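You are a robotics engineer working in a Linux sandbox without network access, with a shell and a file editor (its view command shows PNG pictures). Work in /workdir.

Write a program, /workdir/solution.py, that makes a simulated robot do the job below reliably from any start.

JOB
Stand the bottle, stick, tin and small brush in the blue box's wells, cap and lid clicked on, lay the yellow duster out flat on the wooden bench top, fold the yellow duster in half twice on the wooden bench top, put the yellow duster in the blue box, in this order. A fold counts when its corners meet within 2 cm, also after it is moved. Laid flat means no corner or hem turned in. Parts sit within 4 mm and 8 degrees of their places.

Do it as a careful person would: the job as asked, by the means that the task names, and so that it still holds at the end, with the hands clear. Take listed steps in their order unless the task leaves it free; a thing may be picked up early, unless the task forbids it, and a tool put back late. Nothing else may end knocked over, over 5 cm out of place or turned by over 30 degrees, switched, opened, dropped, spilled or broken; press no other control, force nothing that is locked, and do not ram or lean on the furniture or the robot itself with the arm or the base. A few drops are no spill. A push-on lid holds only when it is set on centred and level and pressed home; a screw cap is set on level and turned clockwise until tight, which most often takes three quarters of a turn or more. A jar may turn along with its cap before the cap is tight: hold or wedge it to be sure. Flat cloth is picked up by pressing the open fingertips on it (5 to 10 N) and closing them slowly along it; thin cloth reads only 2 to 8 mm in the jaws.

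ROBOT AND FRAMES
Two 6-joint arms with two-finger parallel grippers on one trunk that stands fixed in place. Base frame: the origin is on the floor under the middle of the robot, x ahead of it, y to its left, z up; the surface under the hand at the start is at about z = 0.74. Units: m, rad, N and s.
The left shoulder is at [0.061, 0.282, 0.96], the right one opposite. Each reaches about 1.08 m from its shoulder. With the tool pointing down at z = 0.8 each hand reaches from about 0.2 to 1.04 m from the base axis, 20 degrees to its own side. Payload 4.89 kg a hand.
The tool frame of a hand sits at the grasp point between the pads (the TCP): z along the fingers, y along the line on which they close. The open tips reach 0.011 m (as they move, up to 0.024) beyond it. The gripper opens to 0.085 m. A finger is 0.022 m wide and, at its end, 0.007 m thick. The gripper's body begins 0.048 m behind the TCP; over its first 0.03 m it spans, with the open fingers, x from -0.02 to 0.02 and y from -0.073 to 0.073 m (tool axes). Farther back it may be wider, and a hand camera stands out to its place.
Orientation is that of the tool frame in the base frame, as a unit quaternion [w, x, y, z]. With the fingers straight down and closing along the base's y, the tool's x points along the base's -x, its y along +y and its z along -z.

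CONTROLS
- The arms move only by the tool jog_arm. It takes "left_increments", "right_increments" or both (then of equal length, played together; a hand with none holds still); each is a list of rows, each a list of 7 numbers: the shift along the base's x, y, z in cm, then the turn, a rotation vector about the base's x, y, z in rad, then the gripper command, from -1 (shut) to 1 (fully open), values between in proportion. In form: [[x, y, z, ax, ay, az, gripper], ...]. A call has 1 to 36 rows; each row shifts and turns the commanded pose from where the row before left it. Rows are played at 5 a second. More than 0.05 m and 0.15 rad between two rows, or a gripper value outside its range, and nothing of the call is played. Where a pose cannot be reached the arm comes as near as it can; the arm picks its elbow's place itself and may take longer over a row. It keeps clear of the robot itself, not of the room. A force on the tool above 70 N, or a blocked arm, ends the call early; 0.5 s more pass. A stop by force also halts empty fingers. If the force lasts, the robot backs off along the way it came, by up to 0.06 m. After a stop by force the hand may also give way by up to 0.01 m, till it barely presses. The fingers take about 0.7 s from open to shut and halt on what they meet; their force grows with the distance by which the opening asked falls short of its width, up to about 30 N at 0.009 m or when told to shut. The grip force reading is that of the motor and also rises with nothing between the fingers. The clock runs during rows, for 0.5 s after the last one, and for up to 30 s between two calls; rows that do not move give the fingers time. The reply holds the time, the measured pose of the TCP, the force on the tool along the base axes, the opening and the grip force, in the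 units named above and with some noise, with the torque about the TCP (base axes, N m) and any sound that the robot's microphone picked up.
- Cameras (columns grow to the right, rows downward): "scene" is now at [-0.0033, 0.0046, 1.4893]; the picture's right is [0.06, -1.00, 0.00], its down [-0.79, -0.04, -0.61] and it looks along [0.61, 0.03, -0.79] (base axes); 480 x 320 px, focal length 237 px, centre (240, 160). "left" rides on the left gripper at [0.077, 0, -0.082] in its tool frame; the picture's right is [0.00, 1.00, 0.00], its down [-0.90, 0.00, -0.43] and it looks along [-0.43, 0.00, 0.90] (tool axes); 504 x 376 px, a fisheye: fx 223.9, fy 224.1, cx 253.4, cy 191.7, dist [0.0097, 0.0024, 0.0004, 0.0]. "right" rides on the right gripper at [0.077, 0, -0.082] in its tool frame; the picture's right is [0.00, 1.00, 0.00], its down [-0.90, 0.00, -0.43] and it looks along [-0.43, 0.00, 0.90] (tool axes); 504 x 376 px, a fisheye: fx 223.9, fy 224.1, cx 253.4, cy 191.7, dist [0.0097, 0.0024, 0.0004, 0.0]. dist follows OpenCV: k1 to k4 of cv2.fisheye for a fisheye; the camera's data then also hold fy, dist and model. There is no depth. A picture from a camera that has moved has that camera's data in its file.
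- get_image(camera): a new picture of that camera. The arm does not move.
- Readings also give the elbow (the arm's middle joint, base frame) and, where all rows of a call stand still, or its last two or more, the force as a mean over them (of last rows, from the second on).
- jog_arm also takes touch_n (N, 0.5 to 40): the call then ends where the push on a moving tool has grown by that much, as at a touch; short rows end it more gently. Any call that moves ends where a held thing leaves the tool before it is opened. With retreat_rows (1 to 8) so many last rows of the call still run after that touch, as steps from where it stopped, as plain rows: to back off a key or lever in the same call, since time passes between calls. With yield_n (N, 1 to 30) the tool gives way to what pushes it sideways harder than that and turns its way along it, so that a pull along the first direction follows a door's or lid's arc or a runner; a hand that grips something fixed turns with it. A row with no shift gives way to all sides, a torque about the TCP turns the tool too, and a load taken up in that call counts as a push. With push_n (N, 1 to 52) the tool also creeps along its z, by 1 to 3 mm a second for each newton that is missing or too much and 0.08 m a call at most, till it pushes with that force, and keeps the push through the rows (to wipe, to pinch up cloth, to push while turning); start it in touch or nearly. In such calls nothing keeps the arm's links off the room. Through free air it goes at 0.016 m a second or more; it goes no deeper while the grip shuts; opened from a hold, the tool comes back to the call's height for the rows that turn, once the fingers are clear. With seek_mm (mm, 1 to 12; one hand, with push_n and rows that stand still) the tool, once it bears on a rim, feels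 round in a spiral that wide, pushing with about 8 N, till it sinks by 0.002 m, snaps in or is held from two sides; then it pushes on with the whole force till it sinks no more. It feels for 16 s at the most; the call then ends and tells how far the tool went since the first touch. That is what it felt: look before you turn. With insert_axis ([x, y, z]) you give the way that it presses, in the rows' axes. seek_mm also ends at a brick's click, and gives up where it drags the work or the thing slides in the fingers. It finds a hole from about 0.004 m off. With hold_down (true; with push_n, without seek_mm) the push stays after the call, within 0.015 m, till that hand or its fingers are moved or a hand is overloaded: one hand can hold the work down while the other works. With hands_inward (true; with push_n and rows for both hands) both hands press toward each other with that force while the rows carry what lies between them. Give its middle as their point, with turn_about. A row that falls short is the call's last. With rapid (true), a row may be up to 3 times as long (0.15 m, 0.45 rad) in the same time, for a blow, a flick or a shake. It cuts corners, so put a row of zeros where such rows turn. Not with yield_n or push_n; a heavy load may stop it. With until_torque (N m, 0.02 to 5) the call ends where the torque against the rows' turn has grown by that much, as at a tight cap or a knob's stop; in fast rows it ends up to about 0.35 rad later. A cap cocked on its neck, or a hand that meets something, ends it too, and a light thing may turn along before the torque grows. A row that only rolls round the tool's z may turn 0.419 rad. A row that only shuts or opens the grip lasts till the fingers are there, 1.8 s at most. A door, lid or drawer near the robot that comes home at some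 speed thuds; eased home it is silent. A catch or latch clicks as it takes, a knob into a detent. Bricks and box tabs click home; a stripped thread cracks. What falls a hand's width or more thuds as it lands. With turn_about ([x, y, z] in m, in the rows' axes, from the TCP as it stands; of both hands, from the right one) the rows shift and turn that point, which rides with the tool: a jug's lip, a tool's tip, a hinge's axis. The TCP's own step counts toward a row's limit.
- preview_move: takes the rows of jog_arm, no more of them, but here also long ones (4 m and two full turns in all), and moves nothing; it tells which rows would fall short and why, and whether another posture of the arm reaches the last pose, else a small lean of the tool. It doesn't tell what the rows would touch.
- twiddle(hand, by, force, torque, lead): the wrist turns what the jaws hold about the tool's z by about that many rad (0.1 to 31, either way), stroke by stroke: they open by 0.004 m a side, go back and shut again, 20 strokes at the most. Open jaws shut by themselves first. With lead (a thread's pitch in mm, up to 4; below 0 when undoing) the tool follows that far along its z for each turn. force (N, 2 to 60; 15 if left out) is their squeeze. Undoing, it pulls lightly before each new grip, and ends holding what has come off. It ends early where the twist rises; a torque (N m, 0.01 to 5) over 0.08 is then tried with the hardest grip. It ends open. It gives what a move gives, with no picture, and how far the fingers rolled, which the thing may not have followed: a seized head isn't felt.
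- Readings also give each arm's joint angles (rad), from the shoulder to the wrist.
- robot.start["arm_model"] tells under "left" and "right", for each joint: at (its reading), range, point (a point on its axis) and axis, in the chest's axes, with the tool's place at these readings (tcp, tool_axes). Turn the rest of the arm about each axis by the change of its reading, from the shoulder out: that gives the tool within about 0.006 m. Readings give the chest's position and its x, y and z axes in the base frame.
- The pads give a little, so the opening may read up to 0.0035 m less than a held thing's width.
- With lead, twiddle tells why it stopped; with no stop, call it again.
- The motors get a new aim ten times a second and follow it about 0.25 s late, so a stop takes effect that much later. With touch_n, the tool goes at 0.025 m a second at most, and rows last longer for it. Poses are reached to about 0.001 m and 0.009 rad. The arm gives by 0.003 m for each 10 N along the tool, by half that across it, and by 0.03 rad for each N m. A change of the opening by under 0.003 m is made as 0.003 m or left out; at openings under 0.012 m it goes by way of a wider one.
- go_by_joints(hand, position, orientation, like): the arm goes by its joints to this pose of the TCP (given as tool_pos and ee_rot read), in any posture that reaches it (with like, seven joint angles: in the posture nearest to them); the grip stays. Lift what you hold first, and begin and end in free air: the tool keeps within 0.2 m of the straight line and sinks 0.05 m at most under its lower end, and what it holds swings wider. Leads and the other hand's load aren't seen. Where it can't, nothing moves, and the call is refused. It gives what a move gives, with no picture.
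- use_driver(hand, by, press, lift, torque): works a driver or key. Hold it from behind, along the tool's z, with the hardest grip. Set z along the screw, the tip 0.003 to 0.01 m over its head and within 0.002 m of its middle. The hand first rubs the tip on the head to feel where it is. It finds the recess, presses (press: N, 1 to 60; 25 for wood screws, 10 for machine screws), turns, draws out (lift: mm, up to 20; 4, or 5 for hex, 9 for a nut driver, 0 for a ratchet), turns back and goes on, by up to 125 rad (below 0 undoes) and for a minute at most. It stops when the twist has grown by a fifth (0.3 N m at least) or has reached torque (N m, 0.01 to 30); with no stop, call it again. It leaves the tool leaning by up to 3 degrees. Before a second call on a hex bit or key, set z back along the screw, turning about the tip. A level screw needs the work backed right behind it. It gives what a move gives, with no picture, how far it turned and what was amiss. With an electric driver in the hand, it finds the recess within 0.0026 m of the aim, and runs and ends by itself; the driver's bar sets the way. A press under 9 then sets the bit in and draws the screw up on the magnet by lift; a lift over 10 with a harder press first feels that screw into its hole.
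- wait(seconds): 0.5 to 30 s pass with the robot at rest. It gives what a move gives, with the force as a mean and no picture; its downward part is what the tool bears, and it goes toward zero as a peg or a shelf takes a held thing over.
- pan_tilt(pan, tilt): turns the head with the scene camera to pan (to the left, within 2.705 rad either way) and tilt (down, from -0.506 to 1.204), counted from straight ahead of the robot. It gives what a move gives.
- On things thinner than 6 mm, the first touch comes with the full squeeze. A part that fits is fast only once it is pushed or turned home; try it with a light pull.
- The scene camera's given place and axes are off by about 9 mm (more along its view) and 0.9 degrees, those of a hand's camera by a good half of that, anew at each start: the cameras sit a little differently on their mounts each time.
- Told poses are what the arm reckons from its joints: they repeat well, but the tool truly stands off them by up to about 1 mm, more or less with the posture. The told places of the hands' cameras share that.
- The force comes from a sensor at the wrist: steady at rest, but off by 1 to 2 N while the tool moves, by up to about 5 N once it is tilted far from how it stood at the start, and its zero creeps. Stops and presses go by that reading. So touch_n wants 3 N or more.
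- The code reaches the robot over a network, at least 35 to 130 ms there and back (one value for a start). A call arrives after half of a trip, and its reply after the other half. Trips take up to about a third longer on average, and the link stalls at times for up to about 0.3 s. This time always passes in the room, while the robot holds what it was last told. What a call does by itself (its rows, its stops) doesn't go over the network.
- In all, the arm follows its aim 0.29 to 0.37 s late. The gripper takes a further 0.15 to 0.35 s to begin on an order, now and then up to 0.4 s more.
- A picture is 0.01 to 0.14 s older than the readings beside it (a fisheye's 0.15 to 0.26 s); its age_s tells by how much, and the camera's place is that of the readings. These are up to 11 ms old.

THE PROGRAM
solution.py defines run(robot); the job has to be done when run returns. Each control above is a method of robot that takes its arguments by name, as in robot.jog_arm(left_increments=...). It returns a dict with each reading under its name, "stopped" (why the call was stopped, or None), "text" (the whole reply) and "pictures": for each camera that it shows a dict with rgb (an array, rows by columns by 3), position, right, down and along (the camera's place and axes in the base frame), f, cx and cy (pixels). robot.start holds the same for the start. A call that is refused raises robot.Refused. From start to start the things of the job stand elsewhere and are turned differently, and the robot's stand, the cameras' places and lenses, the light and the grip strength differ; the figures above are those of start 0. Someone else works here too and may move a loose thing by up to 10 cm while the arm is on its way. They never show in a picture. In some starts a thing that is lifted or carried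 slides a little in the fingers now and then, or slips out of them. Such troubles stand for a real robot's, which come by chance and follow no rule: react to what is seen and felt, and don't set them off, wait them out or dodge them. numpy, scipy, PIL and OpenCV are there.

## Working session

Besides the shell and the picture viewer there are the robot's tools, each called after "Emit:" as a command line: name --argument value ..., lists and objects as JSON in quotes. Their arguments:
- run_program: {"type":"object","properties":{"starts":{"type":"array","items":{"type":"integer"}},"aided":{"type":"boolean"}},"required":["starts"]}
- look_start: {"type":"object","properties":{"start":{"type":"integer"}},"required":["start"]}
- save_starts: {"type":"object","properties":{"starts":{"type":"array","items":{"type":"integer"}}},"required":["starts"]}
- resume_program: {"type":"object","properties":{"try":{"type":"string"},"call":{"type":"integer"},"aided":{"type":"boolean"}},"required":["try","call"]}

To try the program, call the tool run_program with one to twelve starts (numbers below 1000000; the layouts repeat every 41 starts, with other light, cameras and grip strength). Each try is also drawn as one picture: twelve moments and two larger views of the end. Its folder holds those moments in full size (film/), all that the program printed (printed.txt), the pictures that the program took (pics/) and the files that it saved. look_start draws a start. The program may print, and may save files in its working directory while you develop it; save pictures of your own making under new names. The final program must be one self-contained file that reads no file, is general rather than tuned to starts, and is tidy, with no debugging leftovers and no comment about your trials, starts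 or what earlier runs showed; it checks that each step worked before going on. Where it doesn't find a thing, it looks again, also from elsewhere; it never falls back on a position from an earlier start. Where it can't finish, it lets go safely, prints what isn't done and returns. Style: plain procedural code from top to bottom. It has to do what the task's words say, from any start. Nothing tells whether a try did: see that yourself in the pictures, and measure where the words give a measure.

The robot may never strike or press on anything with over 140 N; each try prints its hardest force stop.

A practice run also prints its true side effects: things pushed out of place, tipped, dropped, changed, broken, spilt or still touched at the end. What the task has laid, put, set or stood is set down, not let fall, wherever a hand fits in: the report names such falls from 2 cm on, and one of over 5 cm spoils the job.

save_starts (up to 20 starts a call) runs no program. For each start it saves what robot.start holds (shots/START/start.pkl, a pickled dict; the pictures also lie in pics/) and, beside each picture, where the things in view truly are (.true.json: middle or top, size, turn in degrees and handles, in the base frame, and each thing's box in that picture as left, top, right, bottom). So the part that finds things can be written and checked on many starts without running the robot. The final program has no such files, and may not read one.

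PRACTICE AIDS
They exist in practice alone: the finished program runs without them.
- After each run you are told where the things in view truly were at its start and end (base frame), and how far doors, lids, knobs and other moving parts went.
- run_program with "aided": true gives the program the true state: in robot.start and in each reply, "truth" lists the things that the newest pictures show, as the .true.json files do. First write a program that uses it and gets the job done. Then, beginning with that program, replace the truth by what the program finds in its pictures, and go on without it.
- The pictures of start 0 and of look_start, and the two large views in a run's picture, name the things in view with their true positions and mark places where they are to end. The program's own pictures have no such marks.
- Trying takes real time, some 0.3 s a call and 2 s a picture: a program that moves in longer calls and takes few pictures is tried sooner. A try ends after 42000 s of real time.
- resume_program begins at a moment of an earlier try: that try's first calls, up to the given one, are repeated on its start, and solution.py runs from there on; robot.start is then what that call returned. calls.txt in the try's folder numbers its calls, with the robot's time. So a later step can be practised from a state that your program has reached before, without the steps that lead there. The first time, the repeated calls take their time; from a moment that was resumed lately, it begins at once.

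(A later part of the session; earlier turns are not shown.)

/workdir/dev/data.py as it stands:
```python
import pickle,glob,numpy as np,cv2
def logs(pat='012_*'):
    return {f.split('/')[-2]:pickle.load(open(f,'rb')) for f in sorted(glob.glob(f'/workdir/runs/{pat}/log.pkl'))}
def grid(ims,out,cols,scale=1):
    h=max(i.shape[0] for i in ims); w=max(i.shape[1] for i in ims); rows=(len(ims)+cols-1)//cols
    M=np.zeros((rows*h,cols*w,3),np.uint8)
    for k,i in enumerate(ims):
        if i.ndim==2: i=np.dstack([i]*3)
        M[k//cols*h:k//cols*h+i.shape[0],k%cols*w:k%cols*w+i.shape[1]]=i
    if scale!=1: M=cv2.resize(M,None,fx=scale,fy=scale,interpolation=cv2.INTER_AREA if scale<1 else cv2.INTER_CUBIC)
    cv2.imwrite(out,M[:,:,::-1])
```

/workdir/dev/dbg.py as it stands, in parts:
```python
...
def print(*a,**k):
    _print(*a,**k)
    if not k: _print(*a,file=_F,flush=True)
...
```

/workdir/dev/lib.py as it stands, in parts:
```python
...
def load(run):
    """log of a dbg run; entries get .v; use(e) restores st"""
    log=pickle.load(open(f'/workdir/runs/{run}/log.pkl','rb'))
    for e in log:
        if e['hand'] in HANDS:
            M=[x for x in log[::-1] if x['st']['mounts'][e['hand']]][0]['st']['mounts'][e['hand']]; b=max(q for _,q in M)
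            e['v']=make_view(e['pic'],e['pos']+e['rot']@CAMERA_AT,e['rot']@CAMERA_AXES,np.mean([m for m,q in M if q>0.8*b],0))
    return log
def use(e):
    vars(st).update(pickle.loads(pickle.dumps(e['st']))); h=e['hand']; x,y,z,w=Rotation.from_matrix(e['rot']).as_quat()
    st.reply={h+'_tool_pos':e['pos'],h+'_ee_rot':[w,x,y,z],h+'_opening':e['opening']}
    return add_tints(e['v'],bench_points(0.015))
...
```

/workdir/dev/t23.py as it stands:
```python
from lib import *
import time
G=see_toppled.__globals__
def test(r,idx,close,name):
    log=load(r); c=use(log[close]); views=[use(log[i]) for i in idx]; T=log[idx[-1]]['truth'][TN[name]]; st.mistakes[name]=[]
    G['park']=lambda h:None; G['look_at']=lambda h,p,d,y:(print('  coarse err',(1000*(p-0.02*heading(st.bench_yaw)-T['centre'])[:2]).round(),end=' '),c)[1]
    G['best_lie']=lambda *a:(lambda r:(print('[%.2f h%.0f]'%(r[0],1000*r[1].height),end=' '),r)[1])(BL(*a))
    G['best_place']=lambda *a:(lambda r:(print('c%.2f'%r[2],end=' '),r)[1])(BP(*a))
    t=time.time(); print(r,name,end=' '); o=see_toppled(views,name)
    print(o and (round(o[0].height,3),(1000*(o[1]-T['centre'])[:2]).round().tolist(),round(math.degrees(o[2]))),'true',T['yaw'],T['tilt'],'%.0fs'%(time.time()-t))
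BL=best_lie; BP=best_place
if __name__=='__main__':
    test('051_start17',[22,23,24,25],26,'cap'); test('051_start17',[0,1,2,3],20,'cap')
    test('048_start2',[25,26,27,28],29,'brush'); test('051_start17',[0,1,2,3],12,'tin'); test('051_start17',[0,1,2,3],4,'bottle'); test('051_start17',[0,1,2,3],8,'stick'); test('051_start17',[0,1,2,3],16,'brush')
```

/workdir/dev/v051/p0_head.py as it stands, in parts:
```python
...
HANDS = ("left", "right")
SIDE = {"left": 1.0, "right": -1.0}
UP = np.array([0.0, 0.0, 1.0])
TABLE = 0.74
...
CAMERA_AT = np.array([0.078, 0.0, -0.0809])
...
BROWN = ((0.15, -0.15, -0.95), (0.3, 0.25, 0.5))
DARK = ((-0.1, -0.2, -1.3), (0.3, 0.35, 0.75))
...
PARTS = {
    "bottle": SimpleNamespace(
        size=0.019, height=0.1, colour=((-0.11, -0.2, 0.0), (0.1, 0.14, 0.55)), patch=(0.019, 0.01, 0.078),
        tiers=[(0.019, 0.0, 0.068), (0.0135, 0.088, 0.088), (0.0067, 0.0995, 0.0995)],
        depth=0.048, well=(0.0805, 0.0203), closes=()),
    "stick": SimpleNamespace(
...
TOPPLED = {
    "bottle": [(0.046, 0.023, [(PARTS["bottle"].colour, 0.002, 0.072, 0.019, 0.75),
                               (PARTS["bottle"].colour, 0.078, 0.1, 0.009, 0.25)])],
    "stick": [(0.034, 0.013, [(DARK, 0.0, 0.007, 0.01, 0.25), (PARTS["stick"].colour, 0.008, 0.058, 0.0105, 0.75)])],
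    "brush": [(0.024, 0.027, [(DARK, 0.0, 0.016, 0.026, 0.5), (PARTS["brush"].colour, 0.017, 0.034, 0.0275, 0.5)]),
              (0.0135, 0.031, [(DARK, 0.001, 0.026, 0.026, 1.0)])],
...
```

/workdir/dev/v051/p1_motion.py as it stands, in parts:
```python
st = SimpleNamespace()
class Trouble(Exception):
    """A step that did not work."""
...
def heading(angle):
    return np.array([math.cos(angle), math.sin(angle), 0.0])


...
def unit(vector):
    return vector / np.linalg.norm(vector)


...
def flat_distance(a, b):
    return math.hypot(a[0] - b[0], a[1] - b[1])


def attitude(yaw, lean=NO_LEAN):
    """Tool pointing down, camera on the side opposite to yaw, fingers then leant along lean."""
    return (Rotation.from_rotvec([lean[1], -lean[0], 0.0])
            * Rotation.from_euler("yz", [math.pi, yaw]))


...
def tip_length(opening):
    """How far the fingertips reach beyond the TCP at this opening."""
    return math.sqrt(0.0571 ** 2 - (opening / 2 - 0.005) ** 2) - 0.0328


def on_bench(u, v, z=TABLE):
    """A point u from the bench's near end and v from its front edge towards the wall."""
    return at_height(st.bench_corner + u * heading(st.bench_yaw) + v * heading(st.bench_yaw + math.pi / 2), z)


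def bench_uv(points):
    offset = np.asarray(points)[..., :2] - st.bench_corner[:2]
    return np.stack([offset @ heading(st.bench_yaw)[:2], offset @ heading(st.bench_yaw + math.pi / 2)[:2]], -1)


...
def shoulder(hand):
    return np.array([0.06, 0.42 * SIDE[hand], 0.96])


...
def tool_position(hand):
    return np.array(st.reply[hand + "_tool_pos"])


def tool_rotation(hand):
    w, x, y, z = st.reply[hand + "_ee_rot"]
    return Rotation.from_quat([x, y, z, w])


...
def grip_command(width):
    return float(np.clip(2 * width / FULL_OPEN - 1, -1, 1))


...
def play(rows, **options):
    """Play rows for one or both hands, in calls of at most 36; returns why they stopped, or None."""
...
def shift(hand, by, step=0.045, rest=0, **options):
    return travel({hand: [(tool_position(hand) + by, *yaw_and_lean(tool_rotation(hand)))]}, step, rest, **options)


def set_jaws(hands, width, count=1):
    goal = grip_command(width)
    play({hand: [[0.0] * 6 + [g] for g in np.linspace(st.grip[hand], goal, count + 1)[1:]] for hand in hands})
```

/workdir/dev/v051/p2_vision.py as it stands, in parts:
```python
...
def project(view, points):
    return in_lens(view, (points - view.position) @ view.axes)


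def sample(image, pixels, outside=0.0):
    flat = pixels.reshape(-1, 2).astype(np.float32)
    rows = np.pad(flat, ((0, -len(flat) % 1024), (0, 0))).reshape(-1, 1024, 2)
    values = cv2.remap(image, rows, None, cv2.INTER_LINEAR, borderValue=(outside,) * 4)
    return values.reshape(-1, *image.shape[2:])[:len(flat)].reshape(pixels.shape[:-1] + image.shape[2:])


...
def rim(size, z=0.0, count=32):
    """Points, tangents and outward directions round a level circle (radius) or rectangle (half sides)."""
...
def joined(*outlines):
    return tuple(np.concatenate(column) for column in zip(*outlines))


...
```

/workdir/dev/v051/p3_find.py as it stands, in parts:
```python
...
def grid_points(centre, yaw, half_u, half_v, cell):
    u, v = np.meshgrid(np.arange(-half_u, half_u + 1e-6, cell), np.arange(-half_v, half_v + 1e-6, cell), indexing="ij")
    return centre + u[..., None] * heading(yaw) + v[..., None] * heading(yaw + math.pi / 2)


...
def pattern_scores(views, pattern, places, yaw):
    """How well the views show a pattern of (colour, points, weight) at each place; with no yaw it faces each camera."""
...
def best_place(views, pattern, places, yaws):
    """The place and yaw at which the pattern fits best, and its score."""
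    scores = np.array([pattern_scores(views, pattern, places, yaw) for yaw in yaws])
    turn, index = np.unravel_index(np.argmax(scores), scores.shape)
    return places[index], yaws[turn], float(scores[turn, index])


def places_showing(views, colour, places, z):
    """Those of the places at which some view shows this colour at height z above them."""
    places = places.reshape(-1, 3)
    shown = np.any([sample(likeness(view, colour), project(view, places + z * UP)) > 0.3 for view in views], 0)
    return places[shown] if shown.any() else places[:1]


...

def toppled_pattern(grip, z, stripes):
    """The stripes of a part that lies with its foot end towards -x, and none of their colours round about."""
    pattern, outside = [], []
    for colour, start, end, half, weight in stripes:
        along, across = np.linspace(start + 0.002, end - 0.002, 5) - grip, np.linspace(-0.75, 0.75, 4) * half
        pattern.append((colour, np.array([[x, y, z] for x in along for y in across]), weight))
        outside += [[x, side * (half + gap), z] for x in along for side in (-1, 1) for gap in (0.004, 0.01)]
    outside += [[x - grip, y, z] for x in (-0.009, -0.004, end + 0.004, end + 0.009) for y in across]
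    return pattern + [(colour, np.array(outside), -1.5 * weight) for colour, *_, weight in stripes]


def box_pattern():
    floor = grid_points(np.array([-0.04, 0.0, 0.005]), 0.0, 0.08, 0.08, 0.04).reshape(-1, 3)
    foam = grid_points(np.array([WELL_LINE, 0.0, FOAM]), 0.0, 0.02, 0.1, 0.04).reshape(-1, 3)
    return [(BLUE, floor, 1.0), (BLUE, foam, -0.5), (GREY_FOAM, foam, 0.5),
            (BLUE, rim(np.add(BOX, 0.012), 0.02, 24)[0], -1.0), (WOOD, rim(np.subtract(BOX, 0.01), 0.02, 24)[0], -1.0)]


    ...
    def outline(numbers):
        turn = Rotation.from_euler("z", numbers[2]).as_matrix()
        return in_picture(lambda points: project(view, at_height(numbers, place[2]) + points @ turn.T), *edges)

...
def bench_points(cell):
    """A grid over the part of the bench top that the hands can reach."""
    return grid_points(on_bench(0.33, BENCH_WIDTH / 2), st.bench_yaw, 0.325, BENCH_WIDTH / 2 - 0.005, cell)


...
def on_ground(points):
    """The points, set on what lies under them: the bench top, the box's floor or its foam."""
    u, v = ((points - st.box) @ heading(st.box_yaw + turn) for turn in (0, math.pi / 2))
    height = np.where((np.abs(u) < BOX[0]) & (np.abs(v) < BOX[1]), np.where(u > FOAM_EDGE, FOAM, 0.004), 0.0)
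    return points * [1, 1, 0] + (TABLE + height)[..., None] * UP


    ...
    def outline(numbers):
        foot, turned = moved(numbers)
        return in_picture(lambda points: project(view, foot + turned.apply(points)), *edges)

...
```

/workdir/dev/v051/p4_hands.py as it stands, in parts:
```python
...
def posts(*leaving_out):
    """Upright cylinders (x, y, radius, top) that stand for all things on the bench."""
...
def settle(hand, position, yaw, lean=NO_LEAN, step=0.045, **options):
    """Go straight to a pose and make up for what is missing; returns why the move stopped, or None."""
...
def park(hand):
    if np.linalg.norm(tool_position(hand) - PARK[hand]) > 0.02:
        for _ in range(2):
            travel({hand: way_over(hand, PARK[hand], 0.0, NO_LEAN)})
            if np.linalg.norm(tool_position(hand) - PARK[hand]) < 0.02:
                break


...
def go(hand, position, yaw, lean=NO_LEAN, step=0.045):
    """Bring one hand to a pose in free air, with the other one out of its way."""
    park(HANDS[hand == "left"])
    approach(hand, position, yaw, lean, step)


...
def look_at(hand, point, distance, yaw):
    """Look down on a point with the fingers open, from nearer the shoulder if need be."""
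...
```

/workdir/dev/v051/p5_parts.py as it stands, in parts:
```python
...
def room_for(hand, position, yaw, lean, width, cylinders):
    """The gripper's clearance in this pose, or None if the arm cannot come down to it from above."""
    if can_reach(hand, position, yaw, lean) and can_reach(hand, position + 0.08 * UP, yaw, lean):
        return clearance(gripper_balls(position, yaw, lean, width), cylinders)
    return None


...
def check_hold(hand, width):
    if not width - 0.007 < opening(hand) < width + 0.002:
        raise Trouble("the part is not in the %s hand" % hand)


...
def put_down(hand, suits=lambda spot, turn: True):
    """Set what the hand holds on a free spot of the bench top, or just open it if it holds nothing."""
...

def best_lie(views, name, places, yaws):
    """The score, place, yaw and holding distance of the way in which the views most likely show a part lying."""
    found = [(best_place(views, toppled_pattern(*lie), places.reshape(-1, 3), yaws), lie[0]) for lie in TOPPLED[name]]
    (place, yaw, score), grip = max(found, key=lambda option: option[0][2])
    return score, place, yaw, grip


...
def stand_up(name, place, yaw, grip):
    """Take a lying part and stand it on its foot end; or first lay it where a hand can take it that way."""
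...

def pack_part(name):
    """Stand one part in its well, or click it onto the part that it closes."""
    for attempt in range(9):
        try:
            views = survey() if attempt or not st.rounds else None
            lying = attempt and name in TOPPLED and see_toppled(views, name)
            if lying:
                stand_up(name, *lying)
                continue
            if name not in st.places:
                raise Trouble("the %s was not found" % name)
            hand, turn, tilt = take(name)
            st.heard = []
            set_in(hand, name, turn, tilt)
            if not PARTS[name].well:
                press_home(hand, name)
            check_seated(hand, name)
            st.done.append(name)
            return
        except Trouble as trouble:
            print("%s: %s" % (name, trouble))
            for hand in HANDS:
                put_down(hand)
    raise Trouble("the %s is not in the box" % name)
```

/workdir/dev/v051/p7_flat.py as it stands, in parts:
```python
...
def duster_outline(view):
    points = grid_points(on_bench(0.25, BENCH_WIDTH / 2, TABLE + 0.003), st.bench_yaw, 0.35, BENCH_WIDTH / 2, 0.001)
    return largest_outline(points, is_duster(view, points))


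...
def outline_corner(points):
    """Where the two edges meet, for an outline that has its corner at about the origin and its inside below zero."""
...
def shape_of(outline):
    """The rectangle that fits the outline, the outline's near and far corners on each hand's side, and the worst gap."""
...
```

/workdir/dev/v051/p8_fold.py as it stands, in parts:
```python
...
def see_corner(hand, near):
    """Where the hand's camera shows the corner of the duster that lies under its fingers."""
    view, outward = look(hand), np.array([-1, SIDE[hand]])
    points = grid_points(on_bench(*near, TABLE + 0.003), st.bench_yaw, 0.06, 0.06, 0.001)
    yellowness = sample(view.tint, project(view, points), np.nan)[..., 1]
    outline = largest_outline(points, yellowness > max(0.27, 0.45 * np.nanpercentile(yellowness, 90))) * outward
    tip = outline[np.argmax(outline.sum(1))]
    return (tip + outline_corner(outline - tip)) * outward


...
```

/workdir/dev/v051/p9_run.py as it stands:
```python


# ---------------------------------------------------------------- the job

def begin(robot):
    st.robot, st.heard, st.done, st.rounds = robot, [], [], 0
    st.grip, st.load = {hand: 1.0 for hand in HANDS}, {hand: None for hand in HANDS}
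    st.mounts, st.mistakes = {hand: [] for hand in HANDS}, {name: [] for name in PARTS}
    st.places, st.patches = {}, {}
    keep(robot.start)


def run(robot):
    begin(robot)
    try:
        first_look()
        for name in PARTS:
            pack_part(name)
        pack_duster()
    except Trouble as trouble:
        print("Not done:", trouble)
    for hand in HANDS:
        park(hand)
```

```bash
cd /workdir/dev; grep -n "st = Simple\|ways in which\|^TOPPLED" p*.py; tail -c 300 p0_head.py; head -c 200 p1_motion.py; diff -rq . v051 | grep differ
```

```text
p0_head.py:80:# The ways in which a part may lie toppled: how far from its foot end it is then held, how high its upper
p0_head.py:82:TOPPLED = {
p1_motion.py:1:st = SimpleNamespace()
stick": [(0.034, 0.013, [(DARK, 0.0, 0.007, 0.01, 0.25), (PARTS["stick"].colour, 0.008, 0.058, 0.0105, 0.75)])],
    "brush": [(0.024, 0.027, [(DARK, 0.0, 0.016, 0.026, 0.5), (PARTS["brush"].colour, 0.017, 0.034, 0.0275, 0.5)]),
              (0.0135, 0.031, [(DARK, 0.001, 0.026, 0.026, 1.0)])],
}

st = SimpleNamespace()


class Trouble(Exception):
    """A step that did not work."""


# ---------------------------------------------------------------- geometry

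def wrap(angle, period=2 * math.pi
```

```bash
cd /workdir/dev; cat > ed.py <<'E'
def sub(f,a,b,n=1):
    s=open(f).read(); assert s.count(a)>=1,(f,a); open(f,'w').write(s.replace(a,b) if n==0 else s.replace(a,b,n))
def between(f,a,b,new):
    s=open(f).read(); i=s.index(a); j=len(s) if b is None else s.index(b,i); open(f,'w').write(s[:i]+new+s[j:])
E
cat > /tmp/e.py <<'E'
from ed import *
between('p0_head.py','# The ways in which a part may lie toppled',None,'''# For a part that has toppled: how far from its foot it is held, its foot's colour, and the bands
# (colour, radius or half sides, start, end) that lead from there to its top.
SKINS = {
    "bottle": (0.046, PARTS["bottle"].colour, [(PARTS["bottle"].colour, 0.019, 0.0, 0.074),
                                               (PARTS["bottle"].colour, 0.008, 0.08, 0.1)]),
    "stick": (0.034, DARK, [(DARK, 0.0105, 0.0, 0.007), (PARTS["stick"].colour, 0.0105, 0.007, 0.058)]),
    "tin": (0.024, BROWN, [(BROWN, 0.024, 0.0, 0.03), (PARTS["lid"].colour, 0.022, 0.03, 0.038)]),
    "brush": (0.024, DARK, [(DARK, (0.026, 0.012), 0.0, 0.016), (PARTS["brush"].colour, (0.0275, 0.0135), 0.016, 0.034)]),
    "cap": (0.018, DARK, [(PARTS["cap"].colour, 0.017, 0.0, 0.027)]),
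}

''')
between('p3_find.py','def toppled_pattern(','def box_pattern(','''def ways_to_lie(name):
    """The ways in which a part may rest, as patches (colour, points, normals) round the place at which to hold it."""
    grip, foot_colour, bands = SKINS[name]
    patches = []
    for colour, size, low, high in bands:
        rings = [rim(size, z, 16) for z in np.linspace(low + 0.001, high - 0.001, 2 + int((high - low) / 0.012))]
        patches.append((colour, *joined(*rings)[::2]))
    for colour, size, z, side in ((foot_colour, bands[0][1], 0.0, -1), (PARTS[name].colour, bands[-1][1], high, 1)):
        points = np.concatenate([rim(np.multiply(size, share), z, 8)[0] for share in (0.4, 0.75)])
        patches.append((colour, points, np.tile(side * UP, (len(points), 1))))
    lies = []
    for spin, tilt in [(1, 0), (1, 1), (1, 2)] + [(0, 1)] * (name == "brush"):
        turn = Rotation.from_euler("zy", [spin * math.pi / 2, tilt * math.pi / 2])
        points = turn.apply(np.concatenate([patch[1] for patch in patches]))
        origin, size = np.array([grip * (tilt == 1), 0.0, points[:, 2].min()]), np.ptp(points, axis=0)
        lies.append(SimpleNamespace(
            upright=tilt == 0, grip=grip if tilt == 1 else size[0] / 2, width=size[1], height=size[2],
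            patches=[(colour, turn.apply(points) - origin, turn.apply(normals)) for colour, points, normals in patches]))
    return lies


def lie_pattern(lie, to_eye):
    """The colours that a resting part shows in this direction, and none of them round about."""
    across = unit(np.cross(to_eye, [0.6, 0.8, 0.0]))
    plane = np.array([across, np.cross(to_eye, across)])
    points = np.concatenate([patch[1] for patch in lie.patches])
    ways = rim(1.0, 0.0, 20)[2][:, :2] @ plane
    outermost = points[np.argmax(points @ ways.T, 0)]
    outermost = (2 * outermost + np.roll(outermost, 1, 0)) / 3
    ring = np.concatenate([outermost + gap * ways for gap in (0.005, 0.01)])
    shown = [(colour, points[normals @ to_eye > 0.3]) for colour, points, normals in lie.patches]
    colours = {colour: np.concatenate([points for same, points in shown if same == colour]) for colour, _ in shown}
    weights = {colour: math.sqrt(len(points)) for colour, points in colours.items() if len(points)}
    return [(colour, points, sign * weight / sum(weights.values()))
            for colour, weight in weights.items() for points, sign in ((colours[colour], 1.0), (ring, -1.5))]


''')
between('p5_parts.py','def best_lie(','def pack_part(','''def best_lie(views, lies, places, yaws):
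    """The score, lie, place and yaw that fit the views best, for places that lie close together."""
    places, options = places.reshape(-1, 3), []
    for lie in lies:
        for yaw in yaws:
            back = Rotation.from_euler("z", -yaw)
            scores = np.mean([pattern_scores([view], lie_pattern(lie, back.apply(unit(view.position - places.mean(0)))),
                                             places, yaw) for view in views], 0)
            options.append((scores.max(), lie, places[np.argmax(scores)], yaw))
    return max(options, key=lambda option: option[0])


def see_toppled(views, name):
    """For a part that has toppled: its lie, where to hold it and the yaw from its foot end to there; else None."""
    lies, yaws = ways_to_lie(name), np.arange(24) * math.pi / 12
    places, found = on_ground(bench_points(0.006).reshape(-1, 3)), []
    for mistake in st.mistakes[name][-2:]:
        places = places[np.hypot(*(places - mistake)[:, :2].T) > 0.03 * (st.rounds % 2)]
    for lie in lies[1:]:
        pattern = lie_pattern(lie, UP)
        colour = max(pattern, key=lambda item: item[2])[0]
        found.append(best_place(views, pattern, places_showing(views, colour, places, 0.8 * lie.height), yaws[::2]))
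    place, _, score = max(found, key=lambda option: option[2])
    if score < 0.2:
        return None
    hand = min(HANDS, key=lambda hand: flat_distance(shoulder(hand), place))
    park(HANDS[hand == "left"])
    close = look_at(hand, place + 0.02 * heading(st.bench_yaw), 0.15, st.bench_yaw)
    _, lie, place, yaw = best_lie([close], lies, grid_points(place, 0.0, 0.036, 0.036, 0.003), yaws)
    if name == "cap":
        _, lie, place, yaw = best_lie(views + [close] * 2, lies, grid_points(place, 0.0, 0.012, 0.012, 0.003), yaws)
    score, lie, place, yaw = best_lie([close], [lie], grid_points(place, 0.0, 0.004, 0.004, 0.001),
                                      yaw + np.linspace(-0.2, 0.2, 9))
    if score < 0.4 and not lie.upright:
        st.mistakes[name].append(place)
    return None if score < 0.4 or lie.upright else (lie, place, yaw)


def toppled_grasp(name, lie, place, yaw, to_tip):
    """A hand and its pose that take a toppled part, or None; to tip it, the fingers must point well towards its foot end."""
    cylinders = posts(name, "duster")
    for tilt in (0.8, 0.7, 0.9, 0.6, 1.0) if to_tip else sorted(np.arange(-9, 6) / 10, key=abs):
        lean = -tilt * heading(yaw)[:2]
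        contact = place + max(0.004 + 0.006 * math.cos(tilt) + 0.011 * abs(math.sin(tilt)), lie.height / 2 - 0.004) * UP
        for facing in (yaw, yaw + math.pi):
            position = contact - attitude(facing, lean).apply([0, 0, tip_length(lie.width) - 0.006])
            camera_above_foot = (position + attitude(facing, lean).apply(CAMERA_AT) - place) @ heading(yaw) + lie.grip
            for hand in HANDS:
                room = room_for(hand, position, facing, lean, lie.width + 0.016, cylinders)
                if room is not None and room > 0.002 and (camera_above_foot > 0.04 or not to_tip):
                    return hand, position, facing, lean
    return None


def tip_up(name, lie, place, yaw):
    """Take a toppled part and stand it on its foot end; or first lay it where a hand can take it that way."""
    direct = toppled_grasp(name, lie, place, yaw, True)
    grasp = direct or toppled_grasp(name, lie, place, yaw, False)
    if grasp is None:
        raise Trouble("there is no way to take hold of the toppled %s" % name)
    hand, position, facing, lean = grasp
    st.grip[hand] = grip_command(lie.width + 0.016)
    go(hand, position + 0.05 * UP, facing, lean)
    settle(hand, position, facing, lean, 0.005, touch_n=8)
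    set_jaws([hand], lie.width - 0.002)
    play({hand: [[0.0] * 6 + [-1.0]] * 2})
    check_hold(hand, lie.width + 0.001)
    foot, rotation = place, Rotation.from_euler("z", yaw)
    if direct:
        foot = place + lie.height / 2 * UP - lie.grip * heading(yaw)
        rotation = Rotation.from_euler("zyz", [math.pi / 2, math.pi / 2, yaw])
    to_tool = tool_rotation(hand).inv()
    st.load[hand] = name, to_tool.apply(foot - tool_position(hand)) * [1, 0, 1], to_tool * rotation
    shift(hand, 0.08 * UP, 0.02)
    put_down(hand, lambda spot, turn: direct or toppled_grasp(name, lie, spot, yaw + turn, True))


''')
sub('p5_parts.py','''            lying = attempt and name in TOPPLED and see_toppled(views, name)
            if lying:
                stand_up(name, *lying)''','''            toppled = attempt and name in SKINS and see_toppled(views, name)
            if toppled:
                tip_up(name, *toppled)''')
sub('p5_parts.py','for attempt in range(9):','for attempt in range(12):')
E
PYTHONPATH=. python3 /tmp/e.py && python3 t23.py
```

```text
051_start17 cap c0.57 c0.25   coarse err [-2.  4.] [0.72 h33] [0.50 h33] [0.74 h33] (np.float64(0.033), [-1.0, 4.0], 108) true 18.0 90 26s
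051_start17 cap c0.57 c0.39   coarse err [-6. -2.] [0.69 h27] [0.54 h27] [0.69 h27] None true 15.0 0 28s
048_start2 brush c0.35 c0.51 c0.22   coarse err [-4.  1.] [0.73 h34] [0.74 h34] (np.float64(0.034), [-1.0, 1.0], 18) true 108.0 180 13s
051_start17 tin c0.17 c0.33   coarse err [-35.   8.] [0.33 h38] [0.27 h38] None true -40.0 0 10s
051_start17 bottle c0.35 c0.34   coarse err [1. 2.] [0.70 h100] [0.70 h100] None true 152.0 0 11s
051_start17 stick c0.18 c0.38   coarse err [-174.  -33.] [0.18 h21] [0.19 h21] None true 11.0 0 8s
051_start17 brush c0.19 c0.38 c0.20   coarse err [-232.   82.] [0.07 h27] [0.07 h27] None true -69.0 0 13s
```

```bash
cd /workdir/dev; cat > /tmp/e.py <<'E'
from ed import *
sub('p3_find.py','''[(1, 0), (1, 1), (1, 2)] + [(0, 1)] * (name == "brush"):''','''[(1, 0), (1, 1)] + [(1, 2)] * (high < 0.05) + [(0, 1)] * (name == "brush"):''')
sub('p5_parts.py','''    for mistake in st.mistakes[name][-2:]:
        places = places[np.hypot(*(places - mistake)[:, :2].T) > 0.03 * (st.rounds % 2)]
''','''    for mistake in st.not_toppled[name][-2:]:
        places = places[np.hypot(*(places - mistake)[:, :2].T) > 0.03]
''')
sub('p5_parts.py','''    if score < 0.4 and not lie.upright:
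        st.mistakes[name].append(place)''','''    if score < 0.4:
        st.not_toppled[name].append(place)''')
sub('p5_parts.py','st.mistakes','st.not_upright',0); sub('p4_hands.py','st.mistakes','st.not_upright',0)
sub('p9_run.py','''    st.mounts, st.mistakes = {hand: [] for hand in HANDS}, {name: [] for name in PARTS}
    st.places, st.patches = {}, {}''','''    st.not_upright, st.not_toppled = {name: [] for name in PARTS}, {name: [] for name in PARTS}
    st.mounts, st.places, st.patches = {hand: [] for hand in HANDS}, {}, {}''')
sub('p8_fold.py','''    tip = outline[np.argmax(outline.sum(1))]
    return (tip + outline_corner(outline - tip)) * outward''','''    tip = outline[np.argmax(outline.sum(1))]
    return np.percentile(outline[np.linalg.norm(outline - tip, axis=1) < 0.03], 90, axis=0) * outward''')
E
PYTHONPATH=. python3 /tmp/e.py; cat > t22.py <<'E'
from lib import *
G=see_corner.__globals__; E={}
for r in sorted(glob.glob('/workdir/runs/%s_start*'%sys.argv[1])):
    r=r.split('/')[-1]; row=[]
    for i,e in enumerate(load(r)):
        if 'see_corner' in e['tag']:
            v=use(e); h=e['hand']; G['look']=lambda h:v
            C=np.array([[*bench_uv(np.array(c)),c[2]-TABLE] for c in e['truth']['yellow duster']['own_corners']]); C=C[C[:,2]<0.02]
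            tip=bench_uv(e['pos']); near=np.array([0.035,tip[1]+SIDE[h]*0.026]); c=see_corner(h,near); C=C[np.abs(C[:,1]-near[1])<0.06]
            if len(C): d=1000*(c-[C[:,0].min(),SIDE[h]*(SIDE[h]*C[:,1]).max()]); E.setdefault((h,len(C)),[]).append(d); row.append('%s%d,%d'%(h[0],*d.round()))
            if h=='right': row.append('W%d s%d|'%(1000*(last[1]-c[1]),1000*(c[0]-last[0])))
            last=c
    if row: print(r[9:],*row)
for k in E: print(k,np.mean(E[k],0),np.std(E[k],0))
E
python3 t22.py 051
```

```text
11 l-4,1 r-1,-2 W313 s0| l-4,2 r1,-3 W314 s-3| l-2,5 W159 s0| l-3,4 W159 s0|
14 l1,0 r-1,-2 W313 s0| l1,0 r-1,-3 W314 s0| l-1,-1 W128 s11| l-1,0 W129 s8|
15 l0,3 r-1,-3 W312 s-1| l-1,3 r0,-4 W313 s0| l-1,1 W149 s0| l-2,1 W148 s1|
16 l2,1 r-3,-2 W313 s11| l1,1 r-3,-2 W313 s11| l0,1 W159 s-6| l-1,1 W160 s-4|
19 l1,2 r-3,7 W306 s13| l1,3 r-3,9 W304 s13| l0,1 W151 s5| l-1,1 W151 s5|
21 l0,1 r-5,-2 W310 s7| l0,2 r-5,-2 W311 s8| l1,0 W139 s4| l0,1 W140 s6|
23 l-4,3 r0,-1 W312 s-1| l-4,3 r-1,-1 W312 s-2| l-1,2 W157 s12| l-1,2 W157 s12|
6 l2,3 r0,-2 W315 s-6| l2,3 r-1,-3 W317 s-8| l-3,-1 W157 s-2| l-4,1 W159 s-1|
7 l-3,0 r-3,-3 W311 s0| l-3,-1 r-1,-3 W311 s0| l0,4 W155 s5| l0,5 W156 s7|
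8 l-1,2 r1,-2 W317 s2| l0,2 r1,-2 W318 s0| l1,2 W131 s2| l1,1 W132 s3|
('left', 1) [-0.78  1.53] [2.05 1.12]
('right', 1) [-1.38 -1.34] [1.76 3.19]
('left', 2) [-0.82  1.64] [1.5 1.7]
```

```bash
cd /workdir/dev; cat > t25.py <<'E'
from lib import *
def rough(v,sh):
    half=sh.sides/2-0.008
    pts=grid_points(on_bench(*sh.middle,TABLE+0.003),st.bench_yaw+sh.yaw,*half,0.001)
    L=np.log(sample(v.rgb,project(v,pts))[...,:2].mean(-1)+8)
    D=cv2.GaussianBlur(L,(0,0),2.0)-cv2.GaussianBlur(L,(0,0),6.0)
    return D
if __name__=='__main__':
  ims=[]
  for r in sorted(glob.glob('/workdir/runs/%s_start*'%sys.argv[1])):
    r=r.split('/')[-1]; row=[]
    for i,e in enumerate(load(r)):
        if any(k in e['tag'] for k in ('hang_over','fold','quarter','put_in')) and 'see_shape' in e['tag'] or 'see_shape' in e['tag'] and e['truth']['yellow duster']['lies_open']<0.6:
            if e['truth']['yellow duster']['lies_open']>0.6: continue
            v=use(e); sh=shape_of(duster_outline(v)); D=np.abs(rough(v,sh))
            if sh.sides[0]>0.2: D=D[:,30:]
            elif sh.sides[1]>0.2: D=D[:-30]
            else: D=D[:-30,30:]
            row.append('%d:%.0f'%(i,1000*np.sort(D.ravel())[-150]))
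    if row: print(r[9:],*row)
E
python3 t25.py 051
```

```text
(no output)
```

```bash
cd /workdir/dev; wc -l p*.py; cat p0_head.py p1_motion.py
```

```text
   90 p0_head.py
  214 p1_motion.py
  139 p2_vision.py
  265 p3_find.py
  181 p4_hands.py
  363 p5_parts.py
   57 p6_cloth.py
  291 p7_flat.py
  143 p8_fold.py
   23 p9_run.py
 1766 total
"""Pack the care kit, lay the duster out flat, fold it twice and put it in the box."""
import math
from types import SimpleNamespace

import cv2
import numpy as np
from scipy.ndimage import gaussian_filter1d
from scipy.optimize import least_squares
from scipy.spatial.transform import Rotation

HANDS = ("left", "right")
SIDE = {"left": 1.0, "right": -1.0}
UP = np.array([0.0, 0.0, 1.0])
TABLE = 0.74
FULL_OPEN = 0.085
CAMERA_AT = np.array([0.078, 0.0, -0.0809])
CAMERA_AXES = np.array([[0.0, -0.9027, -0.4303], [1.0, 0.0, 0.0], [0.0, -0.4303, 0.9027]])
LONGEST_STRETCH = 0.808
NO_LEAN = np.zeros(2)
PARK = {"left": np.array([0.45, 0.36, 1.02]), "right": np.array([0.42, -0.5, 1.02])}
LOOKOUTS = (("right", 0.42, 0.32), ("left", 0.34, 0.6), ("left", 0.16, 0.52), ("left", 0.16, 0.26))

BENCH_WIDTH = 0.8
BOX = (0.1537, 0.1162)
FOAM = 0.031
FOAM_EDGE = 0.075
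WELL_LINE = 0.113
WELL_FLOOR = 0.014
LANE = 0.52
DUSTER = 0.31
OVERHANG = 0.016
INSET = 0.026
TURN_SLIP = 1.09
SPLAY = {"left": 0.0, "right": 0.25}
MOST_TILT = {"left": 1.1, "right": 0.69}
LANDING = 0.004
DRAPE = ((0.003, 0.03, 1.0), (0.02, 0.15, 0.5), (-0.045, 0.29, 0.1), (-0.04, 0.26, 0.1), (0.06, 0.235, 0.1), (0.17, 0.17, 0.25),
         (0.255, 0.12, 0.4), (0.297, 0.09, 0.45), (0.185, 0.095, 0.55), (0.13, 0.06, 0.7), (0.095, 0.04, 0.7))
SCOOP = ((-0.004, -0.028), (-0.005, -0.016), (-0.011, -0.005), (-0.009, 0.001), (-0.003, 0.002))

# A colour: how its tints (red/green, green/blue, brightness) differ from the wood's, and their tolerances.
WOOD = ((0.0, 0.0, 0.0), (0.07, 0.1, 0.6))
BLUE = ((-0.45, -0.6, -0.2), (0.25, 0.25, 0.9))
YELLOW = ((0.04, 0.75, -0.45), (0.17, 0.4, 1.0))
GREEN = ((-0.55, 0.05, -0.4), (0.3, 0.25, 0.9))
BROWN = ((0.15, -0.15, -0.95), (0.3, 0.25, 0.5))
DARK = ((-0.1, -0.2, -1.3), (0.3, 0.35, 0.75))
GREY_FOAM = ((-0.18, -0.3, -0.65), (0.14, 0.17, 0.45))

# A part: its height, its colour and the patch that has it, its tiers (radius or half sides, foot, top),
# how far below its top the fingertips hold it, and either its well (offset along the row of wells, size)
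# or the part that it closes and how high its foot sits above that part's.
PARTS = {
    "bottle": SimpleNamespace(
        size=0.019, height=0.1, colour=((-0.11, -0.2, 0.0), (0.1, 0.14, 0.55)), patch=(0.019, 0.01, 0.078),
        tiers=[(0.019, 0.0, 0.068), (0.0135, 0.088, 0.088), (0.0067, 0.0995, 0.0995)],
        depth=0.048, well=(0.0805, 0.0203), closes=()),
    "stick": SimpleNamespace(
        size=0.0105, height=0.058, colour=((0.7, -0.16, -0.5), (0.42, 0.25, 0.9)), patch=(0.0105, 0.006, 0.058),
        tiers=[(0.0097, 0.0, 0.0575), (0.0097, 0.0575, 0.0575)],
        depth=0.024, well=(0.0294, 0.01126), closes=()),
    "tin": SimpleNamespace(
        size=0.024, height=0.038, colour=((0.0, 0.24, 0.18), (0.11, 0.17, 0.35)), patch=(0.02, 0.038, 0.038),
        tiers=[(0.0228, 0.0, 0.029), (0.0207, 0.0375, 0.0375)],
        depth=0.017, well=(-0.0256, 0.0253), closes=()),
    "brush": SimpleNamespace(
        size=(0.0275, 0.0135), height=0.034, colour=((0.16, 0.1, -0.25), (0.105, 0.2, 0.65)), patch=((0.0275, 0.0135), 0.03, 0.03),
        tiers=[((0.0275, 0.0135), 0.017, 0.032)],
        depth=0.013, well=(-0.0856, (0.0289, 0.0149)), closes=()),
    "cap": SimpleNamespace(
        size=0.017, height=0.027, colour=((-0.55, 0.1, -0.4), (0.36, 0.3, 0.9)), patch=(0.017, 0.0, 0.027),
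        tiers=[(0.0166, 0.0, 0.0265), (0.0166, 0.0265, 0.0265)],
        depth=0.016, well=None, closes=("bottle", 0.078)),
    "lid": SimpleNamespace(
        size=0.025, height=0.011, colour=((-0.14, -0.24, 0.2), (0.1, 0.17, 0.5)), patch=(0.025, 0.011, 0.011),
        tiers=[(0.0243, 0.009, 0.0102)],
        depth=0.008, well=None, closes=("tin", 0.03)),
}

# For a part that has toppled: how far from its foot it is held, its foot's colour, and the bands
# (colour, radius or half sides, start, end) that lead from there to its top.
SKINS = {
    "bottle": (0.046, PARTS["bottle"].colour, [(PARTS["bottle"].colour, 0.019, 0.0, 0.074),
                                               (PARTS["bottle"].colour, 0.008, 0.08, 0.1)]),
    "stick": (0.034, DARK, [(DARK, 0.0105, 0.0, 0.007), (PARTS["stick"].colour, 0.0105, 0.007, 0.058)]),
    "tin": (0.024, BROWN, [(BROWN, 0.024, 0.0, 0.03), (PARTS["lid"].colour, 0.022, 0.03, 0.038)]),
    "brush": (0.024, DARK, [(DARK, (0.026, 0.012), 0.0, 0.016), (PARTS["brush"].colour, (0.0275, 0.0135), 0.016, 0.034)]),
    "cap": (0.018, DARK, [(PARTS["cap"].colour, 0.017, 0.0, 0.027)]),
}

st = SimpleNamespace()


class Trouble(Exception):
    """A step that did not work."""


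# ---------------------------------------------------------------- geometry

def wrap(angle, period=2 * math.pi):
    return (angle + period / 2) % period - period / 2


def heading(angle):
    return np.array([math.cos(angle), math.sin(angle), 0.0])


def bearing(vector):
    return math.atan2(vector[1], vector[0])


def unit(vector):
    return vector / np.linalg.norm(vector)


def at_height(point, z):
    return np.array([point[0], point[1], z])


def flat_distance(a, b):
    return math.hypot(a[0] - b[0], a[1] - b[1])


def attitude(yaw, lean=NO_LEAN):
    """Tool pointing down, camera on the side opposite to yaw, fingers then leant along lean."""
    return (Rotation.from_rotvec([lean[1], -lean[0], 0.0])
            * Rotation.from_euler("yz", [math.pi, yaw]))


def yaw_and_lean(rotation):
    z = rotation.as_matrix()[:, 2]
    lean = z[:2] * math.atan2(math.hypot(z[0], z[1]), -z[2]) / max(math.hypot(z[0], z[1]), 1e-9)
    upright = Rotation.from_rotvec([-lean[1], lean[0], 0.0]) * rotation
    return bearing(-upright.as_matrix()[:, 0]), lean


def tip_length(opening):
    """How far the fingertips reach beyond the TCP at this opening."""
    return math.sqrt(0.0571 ** 2 - (opening / 2 - 0.005) ** 2) - 0.0328


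def on_bench(u, v, z=TABLE):
    """A point u from the bench's near end and v from its front edge towards the wall."""
    return at_height(st.bench_corner + u * heading(st.bench_yaw) + v * heading(st.bench_yaw + math.pi / 2), z)


def bench_uv(points):
    offset = np.asarray(points)[..., :2] - st.bench_corner[:2]
    return np.stack([offset @ heading(st.bench_yaw)[:2], offset @ heading(st.bench_yaw + math.pi / 2)[:2]], -1)


# ---------------------------------------------------------------- the arms' shape and reach

def shoulder(hand):
    return np.array([0.06, 0.42 * SIDE[hand], 0.96])


def arm_heading(hand, wrist):
    d = wrist - shoulder(hand)
    return bearing(d) + SIDE[hand] * math.asin(min(1.0, 0.133 / math.hypot(d[0], d[1])))


def arm_shape(hand, position, rotation):
    """Stretch of the arm, roll of its last joint and balls (x, y, z, radius) that cover its links."""
    axes = rotation.as_matrix()
    z = axes[:, 2]
    wrist = position - 0.242 * z
    angle = arm_heading(hand, wrist)
    ahead, across = heading(angle), heading(angle + math.pi / 2)
    outward = SIDE[hand] * across
    link = np.cross(z, across)
    link /= np.linalg.norm(link)
    inner = wrist - 0.1 * link
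    r, h = (inner - shoulder(hand)) @ ahead, inner[2] - 0.96
    stretch = math.hypot(r, h)
    roll = math.atan2(np.cross(link, axes[:, 0]) @ z, -axes[:, 0] @ link)
    rise = math.atan2(h, r) + math.acos(min(1.0, (0.425 ** 2 + stretch ** 2 - 0.392 ** 2) / (0.85 * stretch)))
    elbow = shoulder(hand) + 0.425 * (math.cos(rise) * ahead + math.sin(rise) * UP)
    outer = inner + 0.127 * outward
    balls = [[*(elbow + (outer - elbow) * s), 0.05] for s in (0.25, 0.5, 0.75)]
    balls += [[*elbow, 0.075], [*(elbow - 0.138 * outward), 0.075], [*outer, 0.06],
              [*(inner + 0.06 * outward), 0.045], [*inner, 0.05], [*(inner - 0.02 * link), 0.05],
              [*wrist, 0.05], [*(position - 0.17 * z), 0.042], [*(position - 0.11 * z), 0.042],
              [*(position + axes @ CAMERA_AT), 0.028]]
    return stretch, roll, np.array(balls)


def wall_gap(balls):
    return float(np.min(BENCH_WIDTH - bench_uv(balls)[:, 1] - balls[:, 3]))


def can_reach(hand, position, yaw, lean=NO_LEAN):
    stretch, roll, balls = arm_shape(hand, position, attitude(yaw, lean))
    over_bench = bench_uv(balls)[:, 0] + balls[:, 3] > -0.008
    return (0.2 < stretch < LONGEST_STRETCH and abs(roll) < 2.95 and wall_gap(balls) > 0.012
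            and np.all((balls[:, 2] - balls[:, 3])[over_bench] > TABLE + 0.008))


def least_lean(hand, position, yaw, lean=NO_LEAN, most=1.05):
    """The lean nearest to the wished one with which the hand gets there, or None."""
    out = heading(bearing(position - shoulder(hand)))[:2]
    to_wall = heading(st.bench_yaw + math.pi / 2)[:2]
    for amount in np.arange(0.0, most, 0.05):
        for way in (out, (out + to_wall) / np.linalg.norm(out + to_wall), to_wall):
            if can_reach(hand, position, yaw, lean + amount * way):
                return lean + amount * way
    return None


# ---------------------------------------------------------------- moving

def keep(reply):
    st.reply = reply
    st.heard += [line for line in reply["text"].splitlines() if line.startswith("heard")]
    return reply


def tool_position(hand):
    return np.array(st.reply[hand + "_tool_pos"])


def tool_rotation(hand):
    w, x, y, z = st.reply[hand + "_ee_rot"]
    return Rotation.from_quat([x, y, z, w])


def tool_yaw(hand):
    return yaw_and_lean(tool_rotation(hand))[0]


def opening(hand):
    return st.reply[hand + "_opening"]


def grip_command(width):
    return float(np.clip(2 * width / FULL_OPEN - 1, -1, 1))


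def still_rows(hand, count):
    return [[0.0] * 6 + [st.grip[hand]]] * count


def play(rows, **options):
    """Play rows for one or both hands, in calls of at most 36; returns why they stopped, or None."""
    for first in range(0, len(next(iter(rows.values()))), 36):
        part = {hand: [[float(x) for x in row] for row in rows[hand][first:first + 36]] for hand in rows}
        try:
            reply = keep(st.robot.jog_arm(**{hand + "_increments": part[hand] for hand in part}, **options))
        except st.robot.Refused as refusal:
            raise Trouble(str(refusal)) from refusal
        for hand in part:
            st.grip[hand] = part[hand][-1][6]
        if reply["stopped"]:
            if "left the tool" in reply["stopped"]:
                raise Trouble("it slipped out of the fingers")
            return reply["stopped"]
    return None


def unwound(hand, position, yaw):
    """The yaw, counted so that the way to it does not cross the last joint's stop."""
    middle = arm_heading(hand, position)
    return middle + wrap(yaw - middle)


def path_rows(paths, step):
    """Rows that lead the hands together through their lists of (position, yaw, lean)."""
    rows, now = {hand: [] for hand in paths}, {}
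    for hand in paths:
        yaw, lean = yaw_and_lean(tool_rotation(hand))
        now[hand] = np.r_[tool_position(hand), unwound(hand, tool_position(hand), yaw), lean]
    for poses in zip(*paths.values()):
        goal = {hand: np.r_[p, unwound(hand, p, yaw), lean] for hand, (p, yaw, lean) in zip(paths, poses)}
        count = math.ceil(max(max(np.linalg.norm(way[:3]) / step, (abs(way[3]) + np.linalg.norm(way[4:])) / 0.145, 1)
                              for way in (goal[hand] - now[hand] for hand in paths)))
        for hand in paths:
            way = np.linspace(now[hand], goal[hand], count + 1)
            for a, b in zip(way, way[1:]):
                turn = attitude(b[3], b[4:]) * attitude(a[3], a[4:]).inv()
                rows[hand].append(np.r_[100 * (b - a)[:3], turn.as_rotvec(), st.grip[hand]].tolist())
        now = goal
    return rows


def travel(paths, step=0.045, rest=0, **options):
    rows = path_rows(paths, step)
    return play({hand: rows[hand] + still_rows(hand, rest) for hand in rows}, **options)


def pose(hand, position, yaw, lean=NO_LEAN):
    """A pose at this place that the hand can take, leaning no more than it must."""
    found = least_lean(hand, position, yaw, lean)
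    if found is None:
        raise Trouble("the %s hand cannot reach %s" % (hand, np.round(position, 2)))
    return position, yaw, found


def shift(hand, by, step=0.045, rest=0, **options):
    return travel({hand: [(tool_position(hand) + by, *yaw_and_lean(tool_rotation(hand)))]}, step, rest, **options)


def set_jaws(hands, width, count=1):
    goal = grip_command(width)
    play({hand: [[0.0] * 6 + [g] for g in np.linspace(st.grip[hand], goal, count + 1)[1:]] for hand in hands})
```

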